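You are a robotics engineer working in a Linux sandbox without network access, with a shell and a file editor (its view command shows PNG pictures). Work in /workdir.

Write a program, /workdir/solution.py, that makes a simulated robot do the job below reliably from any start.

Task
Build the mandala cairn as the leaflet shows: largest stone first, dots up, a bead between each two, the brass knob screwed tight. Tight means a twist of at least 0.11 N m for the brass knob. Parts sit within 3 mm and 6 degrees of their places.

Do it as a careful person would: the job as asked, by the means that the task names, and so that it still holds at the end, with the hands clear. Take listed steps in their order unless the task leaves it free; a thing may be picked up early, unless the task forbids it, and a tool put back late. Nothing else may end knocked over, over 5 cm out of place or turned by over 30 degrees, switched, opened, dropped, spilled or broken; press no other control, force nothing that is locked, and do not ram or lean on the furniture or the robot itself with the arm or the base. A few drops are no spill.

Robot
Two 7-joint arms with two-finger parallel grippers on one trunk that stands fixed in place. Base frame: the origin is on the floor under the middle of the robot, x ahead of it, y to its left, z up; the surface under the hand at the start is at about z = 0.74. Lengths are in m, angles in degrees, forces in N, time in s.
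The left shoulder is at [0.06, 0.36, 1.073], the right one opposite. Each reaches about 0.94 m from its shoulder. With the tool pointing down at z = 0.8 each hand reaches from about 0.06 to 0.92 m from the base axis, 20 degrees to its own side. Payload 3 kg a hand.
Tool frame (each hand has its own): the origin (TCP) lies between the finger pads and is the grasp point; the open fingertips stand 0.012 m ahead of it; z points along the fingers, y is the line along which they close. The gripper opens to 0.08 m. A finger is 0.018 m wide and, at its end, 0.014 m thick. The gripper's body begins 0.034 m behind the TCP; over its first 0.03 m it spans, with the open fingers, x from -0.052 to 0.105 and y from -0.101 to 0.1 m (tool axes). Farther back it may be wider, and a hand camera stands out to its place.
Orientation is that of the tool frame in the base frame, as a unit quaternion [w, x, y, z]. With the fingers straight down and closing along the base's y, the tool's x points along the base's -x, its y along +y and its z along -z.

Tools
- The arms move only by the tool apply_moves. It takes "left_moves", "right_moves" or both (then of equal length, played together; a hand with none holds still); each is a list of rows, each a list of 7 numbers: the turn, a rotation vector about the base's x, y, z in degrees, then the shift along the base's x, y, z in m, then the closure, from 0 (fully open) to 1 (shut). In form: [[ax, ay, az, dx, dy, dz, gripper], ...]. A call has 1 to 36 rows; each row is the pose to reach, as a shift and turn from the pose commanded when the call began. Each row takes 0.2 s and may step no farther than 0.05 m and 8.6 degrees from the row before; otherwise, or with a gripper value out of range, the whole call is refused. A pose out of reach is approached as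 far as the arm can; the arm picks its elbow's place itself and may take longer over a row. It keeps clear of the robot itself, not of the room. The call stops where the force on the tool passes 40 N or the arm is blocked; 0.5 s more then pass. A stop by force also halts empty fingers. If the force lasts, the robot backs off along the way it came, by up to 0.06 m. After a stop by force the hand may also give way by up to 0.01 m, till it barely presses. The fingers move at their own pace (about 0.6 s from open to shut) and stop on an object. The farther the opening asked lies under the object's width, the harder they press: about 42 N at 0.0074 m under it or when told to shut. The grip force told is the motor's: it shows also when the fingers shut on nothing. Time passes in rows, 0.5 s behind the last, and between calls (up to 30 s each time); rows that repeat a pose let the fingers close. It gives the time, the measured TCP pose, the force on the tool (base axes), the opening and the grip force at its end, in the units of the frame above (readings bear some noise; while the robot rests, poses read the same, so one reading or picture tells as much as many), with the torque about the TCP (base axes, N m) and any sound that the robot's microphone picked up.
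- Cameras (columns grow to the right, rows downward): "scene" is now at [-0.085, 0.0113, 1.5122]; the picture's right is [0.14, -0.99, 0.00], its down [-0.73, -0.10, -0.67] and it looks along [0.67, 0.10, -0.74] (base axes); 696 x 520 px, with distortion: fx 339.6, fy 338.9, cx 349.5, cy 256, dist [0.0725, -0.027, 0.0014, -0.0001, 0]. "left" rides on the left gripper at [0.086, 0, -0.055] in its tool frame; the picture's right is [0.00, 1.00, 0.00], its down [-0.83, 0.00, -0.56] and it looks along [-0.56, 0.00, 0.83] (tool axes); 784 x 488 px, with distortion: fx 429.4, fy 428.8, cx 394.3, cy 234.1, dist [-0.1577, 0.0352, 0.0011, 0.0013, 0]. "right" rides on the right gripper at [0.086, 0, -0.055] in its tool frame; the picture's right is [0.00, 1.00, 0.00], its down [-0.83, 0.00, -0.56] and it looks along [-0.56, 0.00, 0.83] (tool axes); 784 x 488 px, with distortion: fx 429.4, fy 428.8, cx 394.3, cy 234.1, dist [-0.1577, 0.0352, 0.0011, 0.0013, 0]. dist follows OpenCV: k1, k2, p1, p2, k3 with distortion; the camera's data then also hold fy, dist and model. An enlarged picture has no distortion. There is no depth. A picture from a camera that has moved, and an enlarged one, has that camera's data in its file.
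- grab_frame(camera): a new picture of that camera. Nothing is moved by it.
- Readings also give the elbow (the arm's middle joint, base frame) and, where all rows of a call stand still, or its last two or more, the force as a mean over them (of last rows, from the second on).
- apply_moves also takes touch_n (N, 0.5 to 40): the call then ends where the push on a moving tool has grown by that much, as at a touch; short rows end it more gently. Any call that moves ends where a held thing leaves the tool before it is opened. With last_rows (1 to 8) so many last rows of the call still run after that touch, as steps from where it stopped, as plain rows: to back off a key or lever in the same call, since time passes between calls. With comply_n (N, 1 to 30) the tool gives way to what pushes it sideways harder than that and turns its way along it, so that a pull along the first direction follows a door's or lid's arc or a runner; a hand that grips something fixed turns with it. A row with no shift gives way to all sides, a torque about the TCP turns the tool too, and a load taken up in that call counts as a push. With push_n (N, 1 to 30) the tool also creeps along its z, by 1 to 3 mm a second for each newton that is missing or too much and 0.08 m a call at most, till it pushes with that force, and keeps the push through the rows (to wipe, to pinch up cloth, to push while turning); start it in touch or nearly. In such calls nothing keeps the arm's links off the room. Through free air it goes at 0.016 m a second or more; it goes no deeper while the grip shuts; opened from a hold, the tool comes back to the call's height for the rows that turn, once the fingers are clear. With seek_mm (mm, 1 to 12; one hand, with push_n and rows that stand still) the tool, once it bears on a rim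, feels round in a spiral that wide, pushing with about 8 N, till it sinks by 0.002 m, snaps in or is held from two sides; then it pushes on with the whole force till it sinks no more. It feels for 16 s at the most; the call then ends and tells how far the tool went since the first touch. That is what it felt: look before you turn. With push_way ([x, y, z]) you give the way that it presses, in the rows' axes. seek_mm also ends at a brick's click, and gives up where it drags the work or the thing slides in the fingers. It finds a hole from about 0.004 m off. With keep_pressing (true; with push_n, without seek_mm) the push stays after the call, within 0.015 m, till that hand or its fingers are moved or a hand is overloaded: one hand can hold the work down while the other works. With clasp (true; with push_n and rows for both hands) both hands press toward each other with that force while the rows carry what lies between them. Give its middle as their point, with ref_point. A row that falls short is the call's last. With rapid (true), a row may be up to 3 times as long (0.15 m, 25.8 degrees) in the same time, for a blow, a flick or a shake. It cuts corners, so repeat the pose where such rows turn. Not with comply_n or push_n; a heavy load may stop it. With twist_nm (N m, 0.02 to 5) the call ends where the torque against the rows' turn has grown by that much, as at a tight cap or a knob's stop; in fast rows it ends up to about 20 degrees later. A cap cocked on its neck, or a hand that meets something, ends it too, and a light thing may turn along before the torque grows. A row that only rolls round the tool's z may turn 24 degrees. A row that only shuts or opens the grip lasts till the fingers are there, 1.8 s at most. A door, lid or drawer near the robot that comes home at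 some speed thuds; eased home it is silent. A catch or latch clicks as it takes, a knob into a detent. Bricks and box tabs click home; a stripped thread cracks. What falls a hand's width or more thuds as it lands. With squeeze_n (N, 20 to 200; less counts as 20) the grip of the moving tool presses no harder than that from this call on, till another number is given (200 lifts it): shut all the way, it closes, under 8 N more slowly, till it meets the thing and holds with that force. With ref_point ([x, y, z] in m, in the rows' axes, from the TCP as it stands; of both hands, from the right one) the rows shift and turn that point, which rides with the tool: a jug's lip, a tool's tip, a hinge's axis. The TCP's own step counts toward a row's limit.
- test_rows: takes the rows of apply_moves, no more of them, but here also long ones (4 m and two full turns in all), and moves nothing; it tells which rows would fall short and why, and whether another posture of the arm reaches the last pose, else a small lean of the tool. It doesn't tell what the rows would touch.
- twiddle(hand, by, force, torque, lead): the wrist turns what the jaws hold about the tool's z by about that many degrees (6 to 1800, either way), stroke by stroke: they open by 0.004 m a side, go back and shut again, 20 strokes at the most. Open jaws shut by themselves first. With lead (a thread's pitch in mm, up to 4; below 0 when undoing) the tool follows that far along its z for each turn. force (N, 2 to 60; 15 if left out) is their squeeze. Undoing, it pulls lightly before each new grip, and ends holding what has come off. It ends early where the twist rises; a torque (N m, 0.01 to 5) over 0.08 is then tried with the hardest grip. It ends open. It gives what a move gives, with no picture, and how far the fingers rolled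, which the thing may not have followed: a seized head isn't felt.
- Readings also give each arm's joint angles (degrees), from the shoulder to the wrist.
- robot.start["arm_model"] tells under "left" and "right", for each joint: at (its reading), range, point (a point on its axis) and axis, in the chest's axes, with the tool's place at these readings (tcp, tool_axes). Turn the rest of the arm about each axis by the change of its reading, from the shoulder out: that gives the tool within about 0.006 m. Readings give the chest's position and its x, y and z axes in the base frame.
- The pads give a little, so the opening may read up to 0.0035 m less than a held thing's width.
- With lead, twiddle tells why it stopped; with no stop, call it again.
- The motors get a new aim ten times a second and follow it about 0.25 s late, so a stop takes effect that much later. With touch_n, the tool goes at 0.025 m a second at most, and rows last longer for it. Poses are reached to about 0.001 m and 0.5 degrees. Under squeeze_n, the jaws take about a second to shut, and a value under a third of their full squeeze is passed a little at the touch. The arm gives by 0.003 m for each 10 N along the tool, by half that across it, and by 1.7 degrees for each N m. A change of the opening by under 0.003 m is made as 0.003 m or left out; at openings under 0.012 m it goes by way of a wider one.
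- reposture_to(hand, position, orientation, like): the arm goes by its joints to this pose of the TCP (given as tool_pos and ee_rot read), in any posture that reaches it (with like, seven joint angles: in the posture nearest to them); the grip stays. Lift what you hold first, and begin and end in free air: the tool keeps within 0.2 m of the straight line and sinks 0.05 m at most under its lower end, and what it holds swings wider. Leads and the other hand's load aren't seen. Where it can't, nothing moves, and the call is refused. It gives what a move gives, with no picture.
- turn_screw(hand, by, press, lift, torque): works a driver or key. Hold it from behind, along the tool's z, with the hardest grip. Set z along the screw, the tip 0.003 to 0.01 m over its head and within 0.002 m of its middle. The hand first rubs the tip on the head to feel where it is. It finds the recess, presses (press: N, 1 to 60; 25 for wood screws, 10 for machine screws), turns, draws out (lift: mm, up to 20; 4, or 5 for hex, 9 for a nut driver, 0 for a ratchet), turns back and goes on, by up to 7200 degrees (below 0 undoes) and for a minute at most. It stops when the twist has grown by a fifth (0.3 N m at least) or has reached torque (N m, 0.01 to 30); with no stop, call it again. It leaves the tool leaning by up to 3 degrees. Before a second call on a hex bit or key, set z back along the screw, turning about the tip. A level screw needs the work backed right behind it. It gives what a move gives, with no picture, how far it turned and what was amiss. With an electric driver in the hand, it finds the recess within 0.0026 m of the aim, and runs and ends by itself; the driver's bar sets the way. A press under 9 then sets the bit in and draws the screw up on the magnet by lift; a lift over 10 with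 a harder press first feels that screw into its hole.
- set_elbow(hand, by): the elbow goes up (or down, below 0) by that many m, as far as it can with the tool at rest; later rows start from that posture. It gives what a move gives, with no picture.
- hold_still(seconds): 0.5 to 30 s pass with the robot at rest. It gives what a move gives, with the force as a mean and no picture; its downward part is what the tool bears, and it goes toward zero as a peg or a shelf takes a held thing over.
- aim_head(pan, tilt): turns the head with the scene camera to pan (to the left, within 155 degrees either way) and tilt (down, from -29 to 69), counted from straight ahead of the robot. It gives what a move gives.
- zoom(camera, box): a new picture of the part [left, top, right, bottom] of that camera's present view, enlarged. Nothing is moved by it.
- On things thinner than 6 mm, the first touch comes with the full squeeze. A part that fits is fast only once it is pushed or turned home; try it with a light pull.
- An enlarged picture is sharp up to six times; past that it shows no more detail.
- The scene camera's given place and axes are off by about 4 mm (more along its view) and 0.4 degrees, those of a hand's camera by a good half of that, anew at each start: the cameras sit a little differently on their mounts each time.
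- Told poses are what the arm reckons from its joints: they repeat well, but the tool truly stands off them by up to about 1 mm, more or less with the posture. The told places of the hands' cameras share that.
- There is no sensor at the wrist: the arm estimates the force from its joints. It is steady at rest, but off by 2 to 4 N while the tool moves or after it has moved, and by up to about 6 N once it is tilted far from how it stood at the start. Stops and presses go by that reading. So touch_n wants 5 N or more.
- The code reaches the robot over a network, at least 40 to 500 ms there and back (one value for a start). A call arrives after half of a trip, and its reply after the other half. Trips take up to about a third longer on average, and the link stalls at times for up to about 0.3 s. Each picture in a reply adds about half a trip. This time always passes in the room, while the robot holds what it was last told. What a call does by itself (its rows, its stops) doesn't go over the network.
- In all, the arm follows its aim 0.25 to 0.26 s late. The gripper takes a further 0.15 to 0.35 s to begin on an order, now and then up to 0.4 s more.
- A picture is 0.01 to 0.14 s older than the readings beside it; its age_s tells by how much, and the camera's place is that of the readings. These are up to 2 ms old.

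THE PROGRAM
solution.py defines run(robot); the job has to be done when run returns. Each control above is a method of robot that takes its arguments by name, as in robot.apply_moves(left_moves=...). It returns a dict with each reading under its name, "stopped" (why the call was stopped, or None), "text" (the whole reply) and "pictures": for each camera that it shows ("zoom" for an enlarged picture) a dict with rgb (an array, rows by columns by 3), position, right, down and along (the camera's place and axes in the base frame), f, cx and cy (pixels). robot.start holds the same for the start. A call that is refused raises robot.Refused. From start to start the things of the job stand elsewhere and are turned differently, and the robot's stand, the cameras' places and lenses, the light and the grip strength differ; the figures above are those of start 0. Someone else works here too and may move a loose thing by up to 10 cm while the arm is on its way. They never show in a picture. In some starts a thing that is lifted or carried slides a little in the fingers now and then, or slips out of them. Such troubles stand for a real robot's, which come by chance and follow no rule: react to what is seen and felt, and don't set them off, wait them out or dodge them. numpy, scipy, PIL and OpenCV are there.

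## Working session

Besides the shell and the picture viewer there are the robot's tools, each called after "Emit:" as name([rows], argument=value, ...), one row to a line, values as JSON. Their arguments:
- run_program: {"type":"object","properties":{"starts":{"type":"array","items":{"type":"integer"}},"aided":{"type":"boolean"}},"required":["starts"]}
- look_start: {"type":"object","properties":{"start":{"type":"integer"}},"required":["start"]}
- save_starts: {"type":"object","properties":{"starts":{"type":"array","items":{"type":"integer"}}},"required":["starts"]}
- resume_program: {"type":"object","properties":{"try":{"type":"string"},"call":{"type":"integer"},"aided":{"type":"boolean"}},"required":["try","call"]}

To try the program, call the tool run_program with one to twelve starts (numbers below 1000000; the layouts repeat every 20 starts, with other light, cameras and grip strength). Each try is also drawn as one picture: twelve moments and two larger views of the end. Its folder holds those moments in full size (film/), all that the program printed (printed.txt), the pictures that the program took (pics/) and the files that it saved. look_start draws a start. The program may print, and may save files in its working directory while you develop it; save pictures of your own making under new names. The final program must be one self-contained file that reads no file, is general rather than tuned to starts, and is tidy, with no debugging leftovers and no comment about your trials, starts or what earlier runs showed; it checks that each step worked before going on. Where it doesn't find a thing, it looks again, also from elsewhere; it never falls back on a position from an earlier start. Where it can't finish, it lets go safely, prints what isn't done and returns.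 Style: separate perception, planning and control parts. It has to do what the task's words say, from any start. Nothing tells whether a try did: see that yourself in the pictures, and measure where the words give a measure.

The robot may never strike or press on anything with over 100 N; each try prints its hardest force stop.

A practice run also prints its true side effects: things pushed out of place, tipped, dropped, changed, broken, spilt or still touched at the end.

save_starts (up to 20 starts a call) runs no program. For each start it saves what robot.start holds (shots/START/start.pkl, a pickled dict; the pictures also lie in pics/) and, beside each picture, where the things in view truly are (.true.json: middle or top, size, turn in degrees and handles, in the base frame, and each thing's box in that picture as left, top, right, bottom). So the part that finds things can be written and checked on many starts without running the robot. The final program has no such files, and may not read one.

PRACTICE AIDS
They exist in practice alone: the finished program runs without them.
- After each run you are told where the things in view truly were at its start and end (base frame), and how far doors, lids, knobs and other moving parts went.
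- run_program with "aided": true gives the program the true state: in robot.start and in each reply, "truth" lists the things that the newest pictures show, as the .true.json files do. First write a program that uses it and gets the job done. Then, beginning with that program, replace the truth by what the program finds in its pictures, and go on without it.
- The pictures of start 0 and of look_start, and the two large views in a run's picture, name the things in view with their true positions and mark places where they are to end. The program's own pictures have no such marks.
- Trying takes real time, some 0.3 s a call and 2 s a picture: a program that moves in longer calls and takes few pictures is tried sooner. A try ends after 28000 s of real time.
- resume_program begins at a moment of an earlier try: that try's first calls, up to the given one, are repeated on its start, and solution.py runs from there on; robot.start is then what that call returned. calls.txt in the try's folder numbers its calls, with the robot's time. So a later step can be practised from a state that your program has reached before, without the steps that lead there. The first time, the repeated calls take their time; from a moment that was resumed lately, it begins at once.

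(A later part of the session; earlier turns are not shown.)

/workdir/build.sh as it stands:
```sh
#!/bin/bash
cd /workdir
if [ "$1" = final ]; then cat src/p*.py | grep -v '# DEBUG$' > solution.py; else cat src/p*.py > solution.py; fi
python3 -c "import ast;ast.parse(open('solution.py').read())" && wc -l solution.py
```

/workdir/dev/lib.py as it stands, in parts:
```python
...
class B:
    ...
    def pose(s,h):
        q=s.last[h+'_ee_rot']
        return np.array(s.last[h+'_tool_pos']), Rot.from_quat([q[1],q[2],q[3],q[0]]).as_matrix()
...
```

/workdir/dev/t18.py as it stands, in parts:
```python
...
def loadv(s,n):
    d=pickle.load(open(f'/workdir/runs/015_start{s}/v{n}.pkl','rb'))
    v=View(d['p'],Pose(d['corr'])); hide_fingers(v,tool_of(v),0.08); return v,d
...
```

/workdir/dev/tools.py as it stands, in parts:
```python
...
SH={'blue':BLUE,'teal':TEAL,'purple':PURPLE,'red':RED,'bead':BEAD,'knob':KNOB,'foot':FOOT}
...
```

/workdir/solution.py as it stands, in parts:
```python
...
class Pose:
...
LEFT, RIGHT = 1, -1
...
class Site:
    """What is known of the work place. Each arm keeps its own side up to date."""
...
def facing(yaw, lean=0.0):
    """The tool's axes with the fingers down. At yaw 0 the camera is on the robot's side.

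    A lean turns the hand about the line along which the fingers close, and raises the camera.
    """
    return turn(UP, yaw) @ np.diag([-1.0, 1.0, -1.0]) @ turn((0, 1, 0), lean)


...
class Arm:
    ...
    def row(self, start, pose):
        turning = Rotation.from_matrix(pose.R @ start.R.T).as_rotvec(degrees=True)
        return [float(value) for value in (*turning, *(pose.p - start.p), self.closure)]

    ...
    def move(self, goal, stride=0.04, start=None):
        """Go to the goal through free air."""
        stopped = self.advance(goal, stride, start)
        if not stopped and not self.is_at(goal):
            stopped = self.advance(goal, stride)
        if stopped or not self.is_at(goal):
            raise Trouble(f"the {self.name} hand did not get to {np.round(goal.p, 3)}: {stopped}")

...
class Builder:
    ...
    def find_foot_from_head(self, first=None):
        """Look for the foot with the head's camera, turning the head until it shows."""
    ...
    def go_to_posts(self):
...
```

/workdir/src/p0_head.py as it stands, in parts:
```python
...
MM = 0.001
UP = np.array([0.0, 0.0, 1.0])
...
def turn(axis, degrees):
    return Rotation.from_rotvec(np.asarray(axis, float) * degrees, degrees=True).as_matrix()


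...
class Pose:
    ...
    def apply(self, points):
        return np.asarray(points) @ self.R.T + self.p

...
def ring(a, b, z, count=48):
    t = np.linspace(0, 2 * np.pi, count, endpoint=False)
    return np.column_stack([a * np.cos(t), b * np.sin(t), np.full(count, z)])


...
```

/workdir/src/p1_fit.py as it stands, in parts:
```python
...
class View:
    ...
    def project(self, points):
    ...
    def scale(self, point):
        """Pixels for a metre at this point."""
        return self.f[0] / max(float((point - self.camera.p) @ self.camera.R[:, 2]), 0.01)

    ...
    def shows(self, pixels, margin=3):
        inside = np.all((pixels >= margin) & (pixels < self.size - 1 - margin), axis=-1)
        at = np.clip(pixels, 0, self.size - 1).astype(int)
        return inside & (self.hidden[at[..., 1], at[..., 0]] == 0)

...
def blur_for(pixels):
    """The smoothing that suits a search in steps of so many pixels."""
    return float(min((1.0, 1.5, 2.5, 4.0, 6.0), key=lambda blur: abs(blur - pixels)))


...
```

```bash
cd /workdir && cat src/p5_arm.py src/p6_build.py
```

```text
# ======================================================================================
# Control: the arms
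# ======================================================================================

class Trouble(Exception):
    """A step did not work. It can be tried again."""


class Slipped(Trouble):
    """The part has left the fingers."""


class Link:
    """The robot's controls and its latest readings."""

    def __init__(self, robot):
        self.robot, self.readings = robot, robot.start

    def call(self, control, **arguments):
        reply = getattr(self.robot, control)(**arguments)
        [print("   ", reply["time"], line) for line in reply["text"].splitlines() if "sound" in line.lower() or "heard" in line.lower()]  # DEBUG
        if "left_tool_pos" in reply:
            self.readings = reply
        return reply

    def play(self, paths, **options):
        """Move arms along their paths together. Tells why they stopped short, if they did."""
        length = max(map(len, paths.values()))
        for first in range(0, length - 1, 20):
            rows = {f"{arm.name}_moves": [arm.row(poses[min(first, len(poses) - 1)],
                                                  poses[min(step, len(poses) - 1)])
                                          for step in range(first + 1, min(first + 21, length + 1))]
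                    for arm, poses in paths.items()}
            stopped = self.call("apply_moves", **rows, **options)["stopped"]
            if stopped:
                return stopped
        return None


class Arm:
    """One arm with its gripper and camera."""

    def __init__(self, link, side):
        self.link, self.side = link, side
        self.name = "left" if side == LEFT else "right"
        self.lens = View(link.readings["pictures"][self.name])
        self.correction = None
        self.closure = 0.0
        self.load = None            # the part in the fingers, with its pose in the tool's frame

    def reading(self, name):
        return self.link.readings[f"{self.name}_{name}"]

    @property
    def tool(self):
        w, x, y, z = self.reading("ee_rot")
        return Pose(np.array(self.reading("tool_pos")), Rotation.from_quat([x, y, z, w]).as_matrix())

    @property
    def gap(self):
        return self.reading("finger_gap")

    def row(self, start, pose):
        turning = Rotation.from_matrix(pose.R @ start.R.T).as_rotvec(degrees=True)
        return [float(value) for value in (*turning, *(pose.p - start.p), self.closure)]

    def check_load(self, stopped=None):
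        if self.load and ("left the tool" in (stopped or "") or self.gap < 0.6 * self.load.shape.width):
            name, self.load = self.load.shape.name, None
            raise Slipped(f"the {name} slipped out of the fingers")

    def advance(self, goal, stride=0.04, start=None, **options):
        """Move toward the goal; a touch may end the move before it."""
        stopped = self.link.play({self: path(start or self.tool, goal, self.side, stride)}, **options)
        self.check_load(stopped)
        return stopped

    def is_at(self, goal):
        return np.linalg.norm(self.tool.p - goal.p) < 0.004 and angle_between(self.tool, goal) < 3

    def move(self, goal, stride=0.04, start=None):
        """Go to the goal through free air."""
        stopped = self.advance(goal, stride, start)
        if not stopped and not self.is_at(goal):
            stopped = self.advance(goal, stride)
        if stopped or not self.is_at(goal):
            raise Trouble(f"the {self.name} hand did not get to {np.round(goal.p, 3)}: {stopped}")

    def rise(self, z):
        if self.tool.p[2] < z - 0.01:
            self.move(at_height(self.tool, z))

    def stay(self, rows, **options):
        self.check_load(self.link.play({self: [self.tool] * rows}, **options))

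    def set_opening(self, opening):
        """The fingers go to this opening during the next move."""
        self.closure = float(np.clip(1 - opening / FULL_OPENING, 0, 1))

    def shut(self):
        self.closure = 1.0
        self.stay(5, squeeze_n=40)

    def let_go(self, spare=0.024):
        self.load = None
        self.set_opening(self.gap + spare)
        self.stay(4)

    def twist(self, degrees, torque):
        """Turn what stands between the fingers clockwise. Tells whether the torque was reached."""
        reply = self.link.call("twiddle", hand=self.name, by=degrees, force=25, torque=torque,
                               lead=THREAD_PITCH)
        print("   twiddle", degrees, torque, reply["stopped"], "|", " ".join(line for line in reply["text"].splitlines() if not line.startswith(("left_", "right_", "chest", "head"))), self.tool.p)  # DEBUG
        self.set_opening(self.gap)
        return "twist" in (reply["stopped"] or "")

    def picture(self, box=None):
        if box is None:
            return self.link.call("grab_frame", camera=self.name)["pictures"][self.name]
        return self.link.call("zoom", camera=self.name, box=box)["pictures"]["zoom"]

    def calibrate(self, pictures):
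        correction, support = camera_correction(pictures, self.gap)
        if support > 0.5:
            self.correction = correction

    def view_of(self, picture):
        view = View(picture, self.correction)
        hide_fingers(view, tool_of(view), self.gap)
        return view

    def look(self):
        return self.view_of(self.picture())

    def look_closely(self, points, margin):
        """An enlarged view of these points and so much round them."""
        self.lens.camera = self.tool @ CAMERA_IN_TOOL
        pixels, size = self.lens.project(points), self.lens.size
        border = margin * self.lens.scale(points.mean(0))
        low, high = np.maximum(pixels.min(0) - border, 0), np.minimum(pixels.max(0) + border, size)
        half = size / 2 * np.clip(np.max((high - low) / size), 0.18, 1)
        middle = np.clip((low + high) / 2, half, size - half)
        return self.view_of(self.picture([int(edge) for edge in (*(middle - half), *(middle + half))]))


# ======================================================================================
# Control: the job, step by step
# ======================================================================================

class GiveUp(Exception):
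    """The job cannot be finished."""


class Builder:
    def __init__(self, robot):
        self.link = Link(robot)
        self.arms = {side: Arm(self.link, side) for side in (LEFT, RIGHT)}
        self.active = self.arms[LEFT]
        self.site = None
        self.taken_at = None        # the tool's pose where the present load was picked up

    def say(self, text):
        print(f"{self.link.readings['time']:6.1f} s  {text}")

    # ---------------------------------------------------------------- looking round

    def find_foot_from_head(self, first=None):
        """Look for the foot with the head's camera, turning the head until it shows."""
        board_z = self.site.base[2] if self.site else BOARD_GUESS
        foot = find_foot(View(first), board_z) if first else None
        for pan, tilt in ((0, 48), (20, 48), (-20, 48), (0, 62)):
            if foot:
                break
            self.link.call("aim_head", pan=pan, tilt=tilt)
            foot = find_foot(View(self.link.call("grab_frame", camera="scene")["pictures"]["scene"]), board_z)
        return foot

    def spread_arms(self):
        """Take both hands back and outward, so that they hide nothing from the head."""
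        self.link.play({arm: path(arm.tool, Pose(np.array([0.4, 0.42 * side, 1.05]), facing(0)), side, 0.04)
                        for side, arm in self.arms.items()})

    def go_to_posts(self):
        for arm in self.arms.values():
            arm.rise(self.site.travel_z)
            if not arm.load:
                arm.set_opening(FULL_OPENING)
        away = {arm: path(arm.tool, post(self.site, side), side, 0.04)
                for side, arm in self.arms.items() if not arm.is_at(post(self.site, side))}
        stopped = self.link.play(away) if away else None
        self.active.check_load(stopped)
        if stopped:
            raise Trouble(f"the hands did not get to their posts: {stopped}")

    def get_bearings(self):
        """Find the foot, calibrate the hands' cameras, and measure the rod."""
        start = self.link.readings["pictures"]
        foot = self.find_foot_from_head(start["scene"])
        if not foot:
            self.spread_arms()
            foot = self.find_foot_from_head()
        if not foot:
            raise GiveUp("the cairn's foot is not to be seen")
        self.site = Site(foot)
        self.go_to_posts()
        views = {}
        for arm in self.arms.values():
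            picture = arm.picture()
            arm.calibrate([start[arm.name], picture])
            views[arm] = arm.view_of(picture)
        self.site.foot = settle(FOOT, foot, list(views.values()), 0.024)[0]
        for arm, view in views.items():
            self.note_parts(arm.side, view)
        self.measure_rod(self.active)

    def find_foot_again(self):
        self.say("the foot is not where it was")
        self.go_to_posts()
        foot = self.find_foot_from_head()
        if not foot:
            raise Trouble("the cairn's foot is not to be seen")
        self.site.foot = foot
        self.go_to_posts()
        views = [self.without_stack(arm.look()) for arm in self.arms.values()]
        self.site.foot = settle(FOOT, foot, views, 0.024)[0]

    def without_stack(self, view):
        for part in self.site.stack():
            view.hide(part.pose.apply(part.shape.hull * 1.12))
        view.hide(self.site.rod())
        return view

    def foot_in(self, view):
        """The foot as the view shows it, if it still stands where it did."""
        foot, support = settle(FOOT, self.site.foot, [self.without_stack(view)], 0.005)
        return foot if support > 0.5 else None

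    def note_parts(self, side, view, half=(0.17, 0.24)):
        site = self.site
        middle = site.base + [-0.02, (half[1] - 0.02) * side, 0]
        site.loose[side] = [Part(shape, pose) for shape in site.wanted()
                            for pose in find_parts(self.without_stack(view), shape, middle, half)]
        site.leaflet[side] = find_leaflet(view, site.base + [0.2, 0.18 * side, 0], (0.1, 0.24))

    def survey(self, arm):
        """Look at this arm's half of the board from its post."""
        self.go_to_posts()
        view = arm.look()
        if not self.foot_in(view):
            self.find_foot_again()
            view = arm.look()
        self.note_parts(arm.side, view)

    def search_for(self, shape):
        """Find a part of this shape, and the arm on whose side it lies."""
        def known(arm):
            return [part for part in self.site.loose[arm.side] if part.shape is shape]

        arms = sorted(self.arms.values(), key=lambda arm: (not known(arm), arm is not self.active))
        for arm in arms:
            self.survey(arm)
            if known(arm):
                return arm, known(arm)[0]
        for arm in arms:
            for lookout in lookouts(self.site, arm.side):
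                arm.move(lookout)
                self.note_parts(arm.side, arm.look(), (0.24, 0.3))
                if known(arm):
                    return arm, known(arm)[0]
            self.go_to_posts()
        raise GiveUp(f"no {shape.name} is to be seen")

    def measure_rod(self, arm):
        """Measure the rod's tip from two sides, with the camera of the hand that is to work on it."""
        for _ in range(3):
            views = []
            for viewpoint in rod_viewpoints(self.site, arm.side):
                arm.move(viewpoint)
                views.append(arm.look_closely(self.site.tip - UP * np.array([[0], [0.016]]), 0.016))
            tip = find_tip(views, self.site.tip)
            self.say(f"rod {tip}")  # DEBUG
            if tip is not None:
                self.site.foot = self.site.foot.shifted(tip - self.site.tip)
                return
            self.find_foot_again()
        raise Trouble("the rod's tip is not to be seen")

    # ---------------------------------------------------------------- picking up

    def look_at(self, arm, part):
        """A last, close look at a part before the hand goes down to it."""
        view = arm.look()
        middle = np.append(part.pose.p[:2], self.site.base[2])
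        near = [pose for pose in find_parts(view, part.shape, middle, (0.09, 0.09))
                if np.linalg.norm(pose.p - part.pose.p) < 0.012]
        if not near:
            raise Trouble(f"the {part.shape.name} is no longer where it lay")
        return Part(part.shape, near[0])

    def measure_load(self, arm):
        """See how the part lies in the fingers. Returns the tool's pose at that look."""
        shape, expected = arm.load.shape, arm.tool @ arm.load.pose
        view = arm.look_closely(expected.apply(shape.hull), 0.012)
        tool = tool_of(view)
        pose, support = find_held(view, tool, shape, tool @ arm.load.pose)
        arm.check_load()
        self.say(f"held {shape.name} {np.round(tool.inverse().apply(pose.p) * 1000, 1)} at {np.round(pose.p, 4)} yaw {wrap(pose.yaw - tool.yaw, 180):.1f} abs {wrap(pose.yaw - self.site.foot.yaw, 180):.1f} tilt {pose.tilt:.1f} support {support:.2f} gap {arm.gap}")  # DEBUG
        if support < 0.45:
            raise Trouble(f"the {shape.name} does not show between the fingers")
        arm.load = Part(shape, tool.inverse() @ pose)
        return tool

    def pick_up(self, shape):
        arm, part = self.search_for(shape)
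        self.active = arm
        grip = plan_grip(part, arm.side, self.site.obstacles(part), -60 * arm.side)
        self.say(f"take {shape.name} {np.round(part.pose.p, 3)} {part.pose.yaw:.0f} with {arm.name} yaw {wrist_yaw(grip.tool.R, arm.side):.0f} opening {grip.opening:.3f} width {grip.width:.3f} room {grip.room:.3f}")  # DEBUG
        if grip.room < -0.002:
            raise Trouble(f"there is no room to take the {shape.name}")
        arm.set_opening(grip.opening)
        arm.move(at_height(grip.tool, self.site.travel_z))
        arm.move(grip.tool.shifted(UP * LOOK_HEIGHT))

        seen = self.look_at(arm, part)
        twist = 0 if shape.is_round else wrap(seen.pose.yaw - part.pose.yaw, 180)
        tool = turned_about(grip.tool, part.pose.p, twist).shifted(seen.pose.p - part.pose.p)
        arm.move(tool.shifted(UP * 0.03))
        arm.advance(tool, 0.005, touch_n=10)
        if arm.tool.p[2] > tool.p[2] + 0.003:
            raise Trouble(f"the fingers met something over the {shape.name}")
        arm.shut()
        self.taken_at = arm.tool
        axes = turn(UP, tool.yaw) if shape.is_round else seen.pose.R
        arm.load = Part(shape, tool.inverse() @ Pose(seen.pose.p, axes))
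        if not shape.width - 0.005 < arm.gap < grip.width + 0.003:
            raise Trouble(f"the fingers did not shut on the {shape.name} as they should")
        arm.rise(self.site.travel_z)
        return arm

    def put_back(self, arm):
        """Set a part down where it was picked up, and leave the hand open above it."""
        try:
            if arm.load and np.linalg.norm(arm.tool.p - self.taken_at.p) > 0.01:
                arm.rise(self.site.travel_z)
                arm.move(at_height(self.taken_at, self.site.travel_z))
                arm.move(self.taken_at.shifted(UP * 0.03))
                arm.advance(self.taken_at.shifted(-UP * 0.002), 0.005, touch_n=6)
        except Slipped as trouble:
            self.say(trouble)
        arm.let_go()
        arm.rise(self.site.travel_z)

    # ---------------------------------------------------------------- threading

    def over_rod(self, arm, underside_z):
        return tool_for(self.site, arm.side, arm.load.shape, arm.load.pose, underside_z)

    def line_up(self, arm):
        """Bring the part's hole just over the rod's tip."""
        self.measure_rod(arm)
        arm.move(self.over_rod(arm, self.site.tip[2] + 0.018))
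        for _ in range(3):
            tool, before = self.measure_load(arm), arm.load.pose
            if (tool @ before).tilt > 25:
                raise Trouble(f"the {arm.load.shape.name} hangs askew in the fingers")
            goal = self.over_rod(arm, self.site.tip[2] + 0.003)
            arm.move(goal, 0.01, start=tool)
            if np.linalg.norm((goal.p - tool.p)[:2]) < 0.002 and angle_between(goal, tool) < 4:
                break

    def slide_on(self, arm, underside_z):
        """Lower the part over the rod, giving way sideways, as far as the palm allows."""
        for _ in range(4):
            self.line_up(arm)
            lowest = max(self.over_rod(arm, underside_z).p[2], self.site.tip[2] - PALM + 0.003)
            stopped = arm.advance(at_height(arm.tool, lowest), 0.0035, touch_n=12, comply_n=3)
            self.say(f"in {np.round(arm.tool.p, 4)} short {arm.tool.p[2] - lowest:.4f} {stopped} F {arm.reading('wrist_force')}")  # DEBUG
            if arm.tool.p[2] < lowest + 0.003:
                return
            self.say(f"the {arm.load.shape.name} caught on the rod")
            arm.rise(self.site.travel_z)
        raise Trouble(f"the {arm.load.shape.name} does not go onto the rod")

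    def thread(self, arm):
        """Thread a stone or a bead, turn it like the foot and let it slide to its seat."""
        shape, seat = arm.load.shape, self.site.seat(self.site.threaded).pose
        self.slide_on(arm, seat.p[2] - shape.height / 2 + 0.001)
        tool = self.measure_load(arm)
        held = tool @ arm.load.pose
        if np.linalg.norm((held.p - seat.p)[:2]) > 0.004 or not self.foot_in(self.view_past_load(arm)):
            raise Trouble(f"the {shape.name} is not round the rod")
        twist = wrap(seat.yaw + HEAD_START.get(shape.colour, 0) - held.yaw, 180)
        if not shape.is_round and abs(twist) > 0.8:
            arm.advance(turned_about(tool, held.p, twist), start=tool)
        arm.let_go()

    def view_past_load(self, arm):
        view = arm.look()
        view.hide((tool_of(view) @ arm.load.pose).apply(arm.load.shape.hull * 1.1))
        return view

    def look_at_stack(self, arm):
        arm.rise(self.site.travel_z)
        arm.move(stack_viewpoint(self.site, arm.side))
        return arm.look()

    def see_on_rod(self, arm, seat):
        """The pose of a part that belongs at this seat, if it shows there."""
        view = self.look_at_stack(arm)
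        if seat.shape is not KNOB:
            view.hide(self.site.rod(seat.pose.p[2] + seat.shape.height / 2))
        pose, support = find_seated(view, seat.shape, seat.pose)
        self.say(f"seated {seat.shape.name} {np.round((pose.p - seat.pose.p) * 1000, 1)} yaw {wrap(pose.yaw - seat.pose.yaw, 180):.1f} support {support:.2f}")  # DEBUG
        return pose if support > 0.68 else None

    # ---------------------------------------------------------------- the knob

    def start_knob(self, arm):
        """Set the knob on the rod's end and give it a first quarter turn under a light push."""
        for _ in range(4):
            self.line_up(arm)
            stopped = arm.advance(at_height(arm.tool, self.over_rod(arm, self.site.tip[2] - 0.009).p[2]),
                                  0.0015, touch_n=7, comply_n=3)
            knob = arm.tool @ arm.load.pose
            self.say(f"knob in {np.round(arm.tool.p, 4)} depth {self.site.tip[2] - knob.p[2] + KNOB.height / 2:.4f} {stopped} F {arm.reading('wrist_force')}")  # DEBUG
            if knob.p[2] - KNOB.height / 2 < self.site.tip[2] - 0.0035:
                break
            self.say("the knob caught on the rod")
            arm.rise(self.site.travel_z)
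        else:
            raise Trouble("the knob does not go onto the rod")
        arm.stay(4, push_n=6)
        tool = arm.tool
        poses = [turned_about(tool, (tool @ arm.load.pose).p, by) for by in np.linspace(0, -90, 12)]
        arm.check_load(self.link.play({arm: poses}, push_n=6))
        arm.let_go(0.014)

    def reach_round_knob(self, arm, room):
        """Centre the open fingers on the knob, their tips this far over the top stone."""
        underside = self.site.seat(len(CAIRN) - 1).pose.p - UP * KNOB.height / 2
        goal = Pose(underside + UP * (FINGERTIP + room), facing(wrist_yaw(arm.tool.R, arm.side)))
        if np.linalg.norm((goal.p - arm.tool.p)[:2]) > 0.005:
            arm.move(at_height(goal, self.site.travel_z))
        arm.move(goal, 0.015)

    def tighten_knob(self, arm):
        """Run the knob down lightly, then twist it well past the torque that counts as tight."""
        for _ in range(8):
            self.reach_round_knob(arm, 0.008)
            bears = arm.twist(720, 0.06)
            if bears:
                self.reach_round_knob(arm, 0.004)
                if arm.twist(60, 0.15) or arm.twist(30, 0.125):
                    arm.twist(30, 0.17)
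                    return
        raise GiveUp("the knob does not get tight")

    # ---------------------------------------------------------------- the whole job

    def add_part(self):
        """Fetch the next part and put it on the rod, beginning anew whenever a step fails."""
        seat = self.site.seat(self.site.threaded)
        if seat.shape is KNOB:
            seat = Part(KNOB, Pose(self.site.tip + UP * (KNOB.height / 2 - KNOB_LEAD_IN)))
        for _ in range(15):
            try:
                arm = self.pick_up(seat.shape)
                (self.start_knob if seat.shape is KNOB else self.thread)(arm)
            except Trouble as trouble:
                self.say(trouble)
                self.put_back(self.active)
                if not isinstance(trouble, Slipped):
                    continue
            if self.see_on_rod(self.active, seat):
                self.site.threaded += 1
                self.say(f"the {seat.shape.name} is on the rod")
                return
            self.say(f"the {seat.shape.name} is not on the rod")
        raise GiveUp(f"the {seat.shape.name} could not be put on the rod")

    def build(self):
        self.get_bearings()
        foot = self.foot_in(self.look_at_stack(self.active))
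        self.say(f"foot {np.round(self.site.foot.p, 4)} {self.site.foot.yaw:.1f} close {foot and (np.round(foot.p, 4), foot.yaw)}")  # DEBUG
        if foot:
            self.site.foot = Pose(self.site.foot.p, foot.R)
        while self.site.threaded < len(CAIRN):
            self.add_part()
        self.tighten_knob(self.active)
        self.see_on_rod(self.active, self.site.seat(len(CAIRN) - 1))
        self.go_to_posts()
        self.say("the cairn is built and the knob is tight")

    def give_up(self, reason):
        left = CAIRN[self.site.threaded:] if self.site else CAIRN
        self.say(f"giving up: {reason}. Not done: {', '.join(shape.name for shape in left)}")
        if self.site:
            self.put_back(self.active)
            self.go_to_posts()


def run(robot):
    builder = Builder(robot)
    try:
        builder.build()
    except (GiveUp, Trouble, robot.Refused) as reason:
        try:
            builder.give_up(reason)
        except (Trouble, robot.Refused) as trouble:
            builder.say(f"the hands could not be taken clear: {trouble}")
```

View /workdir/start0/pics/000_scene.png

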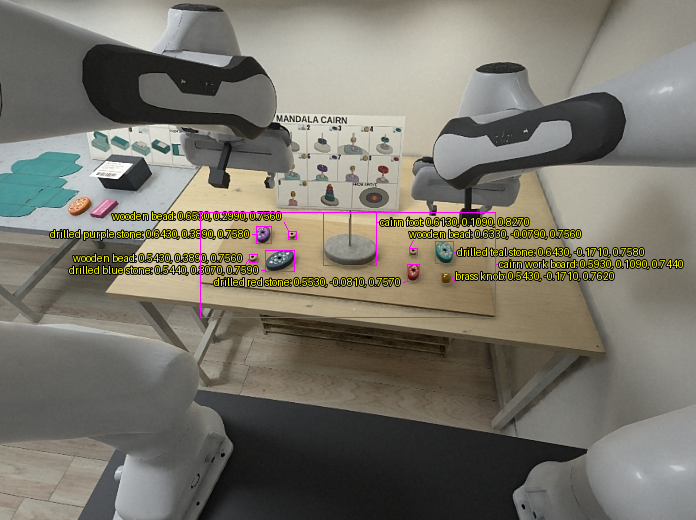

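```bash
cd /workdir && ./build.sh && ls dev keep runs | head -120 && cat dev/tools.py dev/t18.py dev/drop.py
```

```text
1215 solution.py
dev:
drop.py
lib.py
mont.py
pm.py
prof.py
t1.py
t10.py
t11.py
t12.py
t13.py
t14.py
t15.py
t16.py
t17.py
t18.py
t19.py
t2.py
t3.py
t4.py
t5.py
t6.py
t7.py
t8.py
t9.py
tools.py

keep:
v2.py

runs:
002_start1
003_start0
004_start0
005_start0
006_start0
007_start0
008_start0
009_start0
011_start0
012_start11
012_start16
012_start2
012_start4
012_start6
012_start7
013_start22
013_start26
013_start28
013_start36
014_start20
014_start21
014_start23
014_start24
014_start25
014_start27
014_start29
014_start30
014_start31
014_start35
014_start39
014_start46
015_start1
015_start10
015_start12
015_start2
015_start3
015_start5
015_start7
015_start8
016_start1
016_start16
import glob,pickle,json,os,sys,numpy as np,cv2,time
from PIL import Image
np.set_printoptions(precision=4,suppress=True,linewidth=170)
SRC=''.join(open(f).read() for f in sorted(glob.glob('/workdir/src/p*.py')))
exec(compile(SRC,'solution','exec'),globals())
def loadp(f):
    d=pickle.load(open(f,'rb')); l=d['last']; p=d['p']
    d['h']=h=min(('left','right'),key=lambda h:np.linalg.norm(np.array(l[h+'_tool_pos'])-p['position']))
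    d['gap']=l[h+'_finger_gap']; return d
def loadpng(f):
    p=json.load(open(f[:-4]+'.json')); p['rgb']=np.array(Image.open(f).convert('RGB')); return p
def draw(view,items,crop=None,size=(600,400),text='',edges=None):
    pts=[]
    for shape,pose in items:
        P,N=(edges or edges_of)(shape,pose,view); pts.append(view.project(pose.apply(P)))
    pts=np.vstack(pts) if pts else np.zeros((0,2))
    if crop is None or not len(pts): lo=np.zeros(2); s=min(size[0]/view.size[0],size[1]/view.size[1])
    else:
        c=(pts.min(0)+pts.max(0))/2; ext=np.ptp(pts,axis=0)*crop+4; s=min(size[0]/ext[0],size[1]/ext[1]); lo=c-np.array(size)/2/s
    im=cv2.warpAffine(view.rgb[:,:,::-1],np.array([[s,0,-lo[0]*s],[0,s,-lo[1]*s]]),size,flags=cv2.INTER_CUBIC)
    for u in (pts-lo)*s: cv2.circle(im,tuple(np.round(u*16).astype(int)),14,(0,255,0),-1,cv2.LINE_AA,4)
    cv2.putText(im,text,(3,14),0,0.45,(0,255,255),1); return im
def sheet(ims,cols,out='/workdir/pics/a.png'):
    ims=list(ims)
    while len(ims)%cols: ims.append(np.zeros_like(ims[0]))
    cv2.imwrite(out,np.vstack([np.hstack(ims[i:i+cols]) for i in range(0,len(ims),cols)]))
SH={'blue':BLUE,'teal':TEAL,'purple':PURPLE,'red':RED,'bead':BEAD,'knob':KNOB,'foot':FOOT}
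def start_corr(s):
    d=pickle.load(open(f'/workdir/shots/{s}/start.pkl','rb'))
    return {h:camera_correction([d['pictures'][h]],d[h+'_finger_gap'])[0] for h in('left','right')}
def mkview(f,C):
    d=loadp(f); v=View(d['p'],C[d['h']]); tool=v.told@CAMERA_IN_TOOL.inverse(); hide_fingers(v,tool,d['gap']); return v,tool,d
exec(open('/workdir/dev/tools.py').read())
def loadv(s,n):
    d=pickle.load(open(f'/workdir/runs/015_start{s}/v{n}.pkl','rb'))
    v=View(d['p'],Pose(d['corr'])); hide_fingers(v,tool_of(v),0.08); return v,d
if __name__=='__main__':
    sheet([draw(loadv(s,n)[0],[],None,(784,488),f'{s} {n}') for s,n in((7,3),(10,3),(12,3),(3,2))],2)


def run(robot):
    import pickle
    b = Builder(robot)
    rng = np.random.default_rng(int(abs(robot.start["right_tool_pos"][0] * 1e4 + robot.start["left_tool_pos"][1] * 1e5)))
    def truth(reply):
        return [(t["name"].split()[-2][:4] + t["name"].split()[-1][:4], t["centre"], t["yaw"], t["tilt"]) for t in reply["truth"] if "cairn" not in t["name"]]
    b.get_bearings()
    b.go_to_posts()
    known = {}
    for side in (LEFT, RIGHT):
        known[side] = list(b.site.loose[side])
    n = 0
    for shapes in ((BEAD, KNOB), (RED, PURPLE, TEAL, BLUE)):
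        for side in (LEFT, RIGHT):
            arm = b.arms[side]
            for part in known[side]:
                if part.shape not in shapes:
                    continue
                try:
                    b.search_for = lambda shape: (arm, part)
                    b.pick_up(part.shape)
                    poses = path(arm.tool, b.over_rod(arm, b.site.tip[2] + 0.018), side, 0.04)
                    k = int(rng.integers(0, len(poses)))
                    rows = []
                    for i, p in enumerate(poses[1:] + poses[-1:] * 2):
                        arm.closure = 1.0 if i < k - 1 else 1 - (part.shape.width + 0.006) / 0.08
                        rows.append(arm.row(poses[0], p))
                    arm.load = None
                    r = b.link.call("apply_moves", **{arm.name + "_moves": rows})
                    print("DROP", part.shape.name, k, len(poses), r["stopped"], [l for l in r["text"].splitlines() if "heard" in l])
                    arm.let_go()
                except Trouble as t:
                    print("trouble", t)
                    b.put_back(arm)
                b.go_to_posts()
        for side in (LEFT, RIGHT):
            r = b.link.call("grab_frame", camera=b.arms[side].name)
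            print("VIEW", n, side, truth(r))
            pickle.dump(dict(p=r["pictures"][b.arms[side].name], truth=r["truth"], corr=b.arms[side].correction.p, foot=b.site.foot.p, side=side), open(f"v{n}.pkl", "wb"))
            n += 1
```

```bash
cd /workdir && cat > dev/t20.py <<'E'
exec(open('/workdir/dev/t18.py').read().split("if __name__")[0])
for s in (1,2,3,5,7,8,10,12):
    seen={}
    for n in range(4):
        v,d=loadv(s,n)
        for t in d['truth']:
            if 'cairn' in t['name'] or 'leaflet' in t['name']: continue
            c=np.array(t['centre'])-d['foot']+[0,0,0.014]
            key=(t['name'].split()[-2][:4]+t['name'].split()[-1][:4],tuple(np.round(c,3)),round(t['tilt']))
            seen.setdefault(key,[]).append(n)
    h={'bluest':.01,'blueston':.01,'tealston':.0095,'purpston':.009,'redston':.0085,'woodbead':.007,'brasknob':.013}
    print(s,'foot',np.round(d['foot'][:2],2),'|',' '.join(f"{k[0][:5]}({k[1][0]*1e3:.0f},{k[1][1]*1e3:.0f},{(k[1][2]-h[k[0]])*1e3:.0f}) t{k[2]} v{''.join(map(str,v))};" for k,v in seen.items() if k[2]>3 or abs(k[1][2]-h[k[0]])>0.003))
print(d['truth'][0])
E
python3 dev/t20.py; grep -n "slipped" runs/01[2-4]*/printed.txt | head -20
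```

```text
1 foot [0.61 0.01] | woodb(337,326,-6) t90 v0123; woodb(68,-224,-1) t180 v0123; woodb(-6,21,27) t0 v01; blues(-35,134,-1) t180 v23; purps(7,56,27) t0 v23; woodb(-8,18,27) t0 v23;
2 foot [0.56 0.01] | woodb(1,0,28) t0 v0123; brask(-5,-35,28) t0 v0123; redst(-6,-33,52) t2 v23;
3 foot [0.61 0.06] | woodb(8,-36,28) t180 v01; blues(-20,57,28) t0 v23; woodb(149,-124,-9) t0 v23; purps(161,256,-9) t0 v23; redst(-13,-35,27) t180 v23;
5 foot [ 0.61 -0.04] | 
7 foot [0.66 0.01] | woodb(2,27,27) t0 v01; woodb(-211,38,-10) t0 v0123; brask(-86,-274,-1) t90 v0123; woodb(3,27,27) t0 v23; woodb(137,-421,-6) t90 v23; redst(-88,-179,-2) t180 v23;
8 foot [ 0.61 -0.09] | woodb(89,-186,0) t180 v0123; teals(-0,1,27) t0 v23; redst(-671,-232,-748) t180 v23;
10 foot [ 0.66 -0.04] | woodb(7,-41,27) t0 v01; brask(-38,-102,-1) t163 v0123; teals(8,-92,16) t35 v23; woodb(-26,-27,27) t0 v23;
12 foot [ 0.61 -0.04] | woodb(87,-41,-1) t180 v0123; woodb(8,-38,27) t0 v01; woodb(-6,30,27) t0 v0123; brask(167,-157,-10) t90 v0123; woodb(214,17,-5) t52 v23; purps(70,81,-1) t180 v23; redst(-61,-97,-2) t180 v23;
{'name': 'drilled blue stone', 'centre': [0.577, 0.083, 0.759], 'size': [0.088, 0.056, 0.02], 'yaw': -40.0, 'tilt': 0, 'foot_top_z': [0.749, 0.769]}
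runs/014_start21/printed.txt:32: 168.1 s  the purple stone slipped out of the fingers
runs/014_start29/printed.txt:18:  93.6 s  the teal stone slipped out of the fingers
runs/014_start31/printed.txt:54: 239.3 s  the brass knob slipped out of the fingers
```

```bash
cd /workdir && cat dev/prof.py; cat > dev/reach.py <<'E'


def run(robot):
    b = Builder(robot)
    b.site = Site(b.find_foot_from_head(robot.start["pictures"]["scene"]))
    b.go_to_posts()
    out = open("debug.txt", "w")
    arm = b.arms[LEFT]
    base = b.site.base
    print(base, file=out)
    for yaw in (80, 100, 120, -150, -180, -200):
        arm.move(Pose(base + [-0.125, 0.2, 0.2], facing(np.clip(yaw, -200, 60))))
        for spot in ((-0.125, 0.05), (-0.125, 0.2), (-0.125, 0.33)):
            for lean in (45, 88):
                y0 = np.clip(yaw, -200, 60)
                start = arm.tool
                poses = [Pose(base + [*spot, 0.2], facing(y0 + (yaw - y0) * t, lean * t)) for t in np.linspace(0, 1, 6)]
                poses.append(Pose(base + [*spot, 0.05 if lean > 60 else 0.02], facing(yaw, lean)))
                r = robot.test_rows(left_moves=[arm.row(start, p) for p in poses])
                print(yaw, spot, lean, {k: v for k, v in r.items() if k not in ("text", "pictures")} if yaw == 80 and lean == 45 else "", r["text"][:400].replace("\n", " | "), file=out)
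    out.close()
E
./build.sh final; cat dev/reach.py >> solution.py
```

```text
def run(robot):
    import pickle
    b = Builder(robot)
    b.get_bearings()
    b.go_to_posts()
    L, R = b.arms[LEFT], b.arms[RIGHT]
    L.move(Pose(np.array([0.5, 0.2, 1.0]), facing(0)))
    R.move(Pose(np.array([0.5, -0.17, 1.0]), facing(90)))
    R.move(Pose(R.tool.p, facing(90, -56)))
    L.move(Pose(np.array([0.5, 0.2, 0.95]), facing(0)))
    R.move(Pose(R.tool.p, facing(90)))
    R.move(Pose(np.array([0.5, -0.1, 1.0]), facing(-60)))
    R.move(Pose(np.array([0.5, -0.1, 1.0]), facing(-60, 40)))
    pickle.dump((R.picture(), L.tool.p, L.tool.R, R.correction.p), open("prof.pkl", "wb"))
    b.go_to_posts()
    arm = L
    s = arm.side
    spot = b.site.base + [-0.125, 0.25 * s, 0]
    b.link.call("aim_head", pan=35 * s, tilt=50)
    for yaw in (80, 45, 135 - 360):
        try:
            arm.move(Pose(spot + UP * 0.15, facing(yaw * s)))
            for lean in (45, 85):
                arm.move(Pose(spot + UP * 0.15, facing(yaw * s, lean)))
                print(yaw, lean, arm.reading("joint angles"), arm.reading("elbow"))
            b.link.call("grab_frame", camera="scene")
        except Trouble as t:
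            print(yaw, t, arm.tool.p, arm.tool.R[:, 2], arm.reading("joint angles"))
        arm.advance(Pose(spot + UP * 0.15, facing(yaw * s)))
        print("back", arm.reading("joint angles"))
1206 solution.py
```

Emit:
run_program(starts=[16,6], aided=true)

```text
start 16: the program ran to its end; ended at 20 s after 44 calls; force stops 0; side effects: none; picture: runs/017_start16/film.png
truly, at the start (base frame, m): drilled blue stone middle [0.403, 0.199, 0.759], turned -15.0 degrees; wooden bead middle [0.493, 0.214, 0.756], turned 153.0 degrees; drilled teal stone middle [0.493, -0.271, 0.758], turned 10.0 degrees; wooden bead middle [0.503, -0.181, 0.756], turned -90.0 degrees; drilled purple stone middle [0.508, 0.302, 0.758], turned -162.0 degrees; wooden bead middle [0.393, 0.289, 0.756], turned -90.0 degrees; drilled red stone middle [0.403, -0.181, 0.757], turned -10.0 degrees; brass knob middle [0.398, -0.291, 0.762], turned 12.0 degrees; cairn leaflet middle [0.728, -0.04, 0.873], turned -93.0 degrees; cairn foot middle [0.463, 0.009, 0.827], turned -90.0 degrees; cairn work board middle [0.443, 0.009, 0.744], turned -90.0 degrees
truly, at the end (base frame, m): drilled blue stone middle [0.403, 0.199, 0.759], turned -15.0 degrees; wooden bead middle [0.493, 0.214, 0.756], turned 153.0 degrees; drilled teal stone middle [0.493, -0.271, 0.758], turned 10.0 degrees; wooden bead middle [0.503, -0.181, 0.756], turned -90.0 degrees; drilled purple stone middle [0.508, 0.302, 0.758], turned -162.0 degrees; wooden bead middle [0.393, 0.289, 0.756], turned -90.0 degrees; drilled red stone middle [0.403, -0.181, 0.757], turned -10.0 degrees; brass knob middle [0.398, -0.291, 0.762], turned 12.0 degrees; cairn foot middle [0.463, 0.009, 0.827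], turned -90.0 degrees; cairn work board middle [0.443, 0.009, 0.744], turned -90.0 degrees

start 6: the program ran to its end; ended at 20 s after 44 calls; force stops 0; side effects: none; picture: runs/017_start6/film.png
truly, at the start (base frame, m): drilled blue stone middle [0.639, 0.142, 0.759], turned 18.0 degrees; wooden bead middle [0.753, 0.149, 0.756], turned -90.0 degrees; drilled teal stone middle [0.743, -0.321, 0.758], turned 10.0 degrees; wooden bead middle [0.753, -0.231, 0.756], turned -90.0 degrees; drilled purple stone middle [0.743, 0.239, 0.758], turned 5.0 degrees; wooden bead middle [0.643, 0.239, 0.756], turned -90.0 degrees; drilled red stone middle [0.666, -0.219, 0.757], turned 121.0 degrees; brass knob middle [0.643, -0.321, 0.762], turned -90.0 degrees; cairn foot middle [0.713, -0.041, 0.827], turned -90.0 degrees; cairn work board middle [0.693, -0.041, 0.744], turned -90.0 degrees; cairn leaflet middle [0.991, -0.13, 0.873], turned -87.0 degrees
truly, at the end (base frame, m): drilled blue stone middle [0.639, 0.142, 0.759], turned 18.0 degrees; wooden bead middle [0.753, 0.149, 0.756], turned -90.0 degrees; drilled teal stone middle [0.743, -0.321, 0.758], turned 10.0 degrees; wooden bead middle [0.753, -0.231, 0.756], turned -90.0 degrees; drilled purple stone middle [0.743, 0.239, 0.758], turned 5.0 degrees; wooden bead middle [0.643, 0.239, 0.756], turned -90.0 degrees; drilled red stone middle [0.666, -0.219, 0.757], turned 121.0 degrees; brass knob middle [0.643, -0.321, 0.762], turned -90.0 degrees; cairn foot middle [0.713, -0.041, 0.827], turned -90.0 degrees; cairn work board middle [0.693, -0.041, 0.744], turned -90.0 degrees
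```

```bash
cd /workdir && ./build.sh; for s in 16 6; do cut -c1-330 runs/017_start$s/debug.txt | head -3; cut -c1-170 runs/017_start$s/debug.txt | tail -n +4 | grep " 88 "; done
```

```text
1215 solution.py
[0.46423479 0.00480529 0.74902736]
80 (-0.125, 0.05) 45 {'stopped': None, 'every row is in reach': '', 'truth': [{'name': 'drilled blue stone', 'centre': [0.403, 0.199, 0.759], 'size': [0.088, 0.056, 0.02], 'yaw': -15.0, 'tilt': 0, 'foot_top_z': [0.749, 0.769]}, {'name': 'wooden bead', 'centre': [0.493, 0.214, 0.756], 'size': [0.022, 0.022, 0.014], 'yaw': 153.0, 
80 (-0.125, 0.05) 88  every row is in reach
80 (-0.125, 0.2) 88  every row is in reach
80 (-0.125, 0.33) 88  every row is in reach
100 (-0.125, 0.05) 88  every row is in reach
100 (-0.125, 0.2) 88  every row is in reach
100 (-0.125, 0.33) 88  every row is in reach
120 (-0.125, 0.05) 88  every row is in reach
120 (-0.125, 0.2) 88  left hand would fall short: row 5, 6, 7 (row 5: joint 4 at its end (1 is at the shoulder); short by 0.0 m and 20.0 degrees; another posture of the a
120 (-0.125, 0.33) 88  every row is in reach
-150 (-0.125, 0.05) 88  every row is in reach
-150 (-0.125, 0.2) 88  every row is in reach
-150 (-0.125, 0.33) 88  left hand would fall short: row 2, 3, 4, 5, 6, 7 (row 2: the arm would meet the robot's body; short by 0.0 m and 9.0 degrees; no clear posture rea
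-180 (-0.125, 0.05) 88  every row is in reach
-180 (-0.125, 0.2) 88  left hand would fall short: row 3, 4, 5, 6, 7 (row 3: joint 2, 4 at its end (1 is at the shoulder); short by 0.001 m and 11.0 degrees; another post
-180 (-0.125, 0.33) 88  left hand would fall short: row 2, 3, 4, 5, 6, 7 (row 2: the arm would meet the robot's body; short by 0.0 m and 12.0 degrees; no clear posture re
-200 (-0.125, 0.05) 88  every row is in reach
-200 (-0.125, 0.2) 88  left hand would fall short: row 3, 4, 5, 6, 7 (row 3: the arm would meet the robot's body; short by 0.0 m and 19.0 degrees; no clear posture reache
-200 (-0.125, 0.33) 88  left hand would fall short: row 2, 3, 4, 5, 6, 7 (row 2: the arm would meet the robot's body; short by 0.0 m and 11.0 degrees; no clear posture re
[ 0.7104767  -0.04424765  0.74902079]
80 (-0.125, 0.05) 45 {'stopped': None, 'every row is in reach': '', 'truth': [{'name': 'drilled blue stone', 'centre': [0.639, 0.142, 0.759], 'size': [0.088, 0.056, 0.02], 'yaw': 18.0, 'tilt': 0, 'foot_top_z': [0.749, 0.769]}, {'name': 'wooden bead', 'centre': [0.753, 0.149, 0.756], 'size': [0.022, 0.022, 0.014], 'yaw': -90.0, '
80 (-0.125, 0.05) 88  every row is in reach
80 (-0.125, 0.2) 88  every row is in reach
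80 (-0.125, 0.33) 88  every row is in reach
100 (-0.125, 0.05) 88  every row is in reach
100 (-0.125, 0.2) 88  every row is in reach
100 (-0.125, 0.33) 88  every row is in reach
120 (-0.125, 0.05) 88  every row is in reach
120 (-0.125, 0.2) 88  every row is in reach
120 (-0.125, 0.33) 88  every row is in reach
-150 (-0.125, 0.05) 88  every row is in reach
-150 (-0.125, 0.2) 88  every row is in reach
-150 (-0.125, 0.33) 88  every row is in reach
-180 (-0.125, 0.05) 88  every row is in reach
-180 (-0.125, 0.2) 88  every row is in reach
-180 (-0.125, 0.33) 88  left hand would fall short: row 6, 7 (row 6: joint 5 at its end (1 is at the shoulder); short by 0.002 m and 15.0 degrees; another posture of the 
-200 (-0.125, 0.05) 88  every row is in reach
-200 (-0.125, 0.2) 88  left hand would fall short: row 6, 7 (row 6: joint 5 at its end (1 is at the shoulder); short by 0.0 m and 20.0 degrees; another posture of the arm
-200 (-0.125, 0.33) 88  left hand would fall short: row 6, 7 (row 6: joint 2, 5 at its end (1 is at the shoulder); short by 0.001 m and 17.0 degrees; another posture of t
```

```bash
cd /workdir && cp -r src keep/src_v2 && cat > dev/t21.py <<'E'
exec(open('/workdir/dev/t18.py').read().split("if __name__")[0])
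def shape_of(t): return next(s for k,s in SH.items() if k in t['name'])
def dotted(view, shape, pose):
    rings = np.array([ring(shape.length / 2 * r, shape.width / 2 * r, shape.height / 2, 60) for r in np.linspace(0.4, 0.8, 9)])
    pixels = view.project(pose.apply(rings))
    tones = cv2.remap(view.tones(blur_for(0.4*MM*view.scale(pose.p))), pixels.astype(np.float32), None, cv2.INTER_LINEAR)
    steps = np.linalg.norm(tones - np.roll(tones, 1, 1), axis=-1)[view.shows(pixels)]
    return np.mean(steps>0.25), np.percentile(steps,75)
for s in (1,2,3,5,7,8,10,12):
    for n in range(2,4):
        v,d=loadv(s,n); out=[]
        for t in d['truth']:
            if 'stone' not in t['name']: continue
            sh=shape_of(t); pose=Pose(np.array(t['centre']),turn(UP,t['yaw']))
            if not v.shows(v.project(pose.p)) : continue
            out.append(f"{sh.colour} t{t['tilt']} {dotted(v,sh,pose)[0]:.2f} {dotted(v,sh,pose)[1]:.2f}")
        print(s,n,'; '.join(out))
E
python3 dev/t21.py 2>&1 | grep -v Warn; python3 dev/t18.py
```

```text
1 2 blue t180 0.00 0.01; purple t0 0.01 0.10
1 3 teal t0 0.10 0.18; purple t0 0.02 0.10; red t0 0.00 0.13
2 2 blue t0 0.14 0.20; purple t0 0.01 0.10; red t2 0.01 0.12
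2 3 teal t0 0.06 0.15; red t2 0.04 0.12
3 2 blue t0 0.05 0.17; purple t0 0.00 0.07; red t180 0.00 0.01
3 3 teal t0 0.08 0.17; red t180 0.00 0.01
5 2 blue t0 0.12 0.19; purple t0 0.01 0.11
5 3 teal t0 0.12 0.19; red t0 0.02 0.14
7 2 blue t0 0.12 0.19; purple t0 0.01 0.10
7 3 teal t0 0.15 0.20; red t180 0.00 0.01
8 2 blue t0 0.14 0.20; teal t0 0.17 0.21; purple t0 0.03 0.11
8 3 teal t0 0.07 0.17
10 2 blue t0 0.05 0.14; teal t35 0.05 0.04; purple t0 0.02 0.08
10 3 blue t0 0.07 0.16; teal t35 0.15 0.21; red t0 0.02 0.13
12 2 blue t0 0.08 0.18; purple t180 0.00 0.01
12 3 teal t0 0.08 0.17; purple t180 0.02 0.07; red t180 0.00 0.01
```

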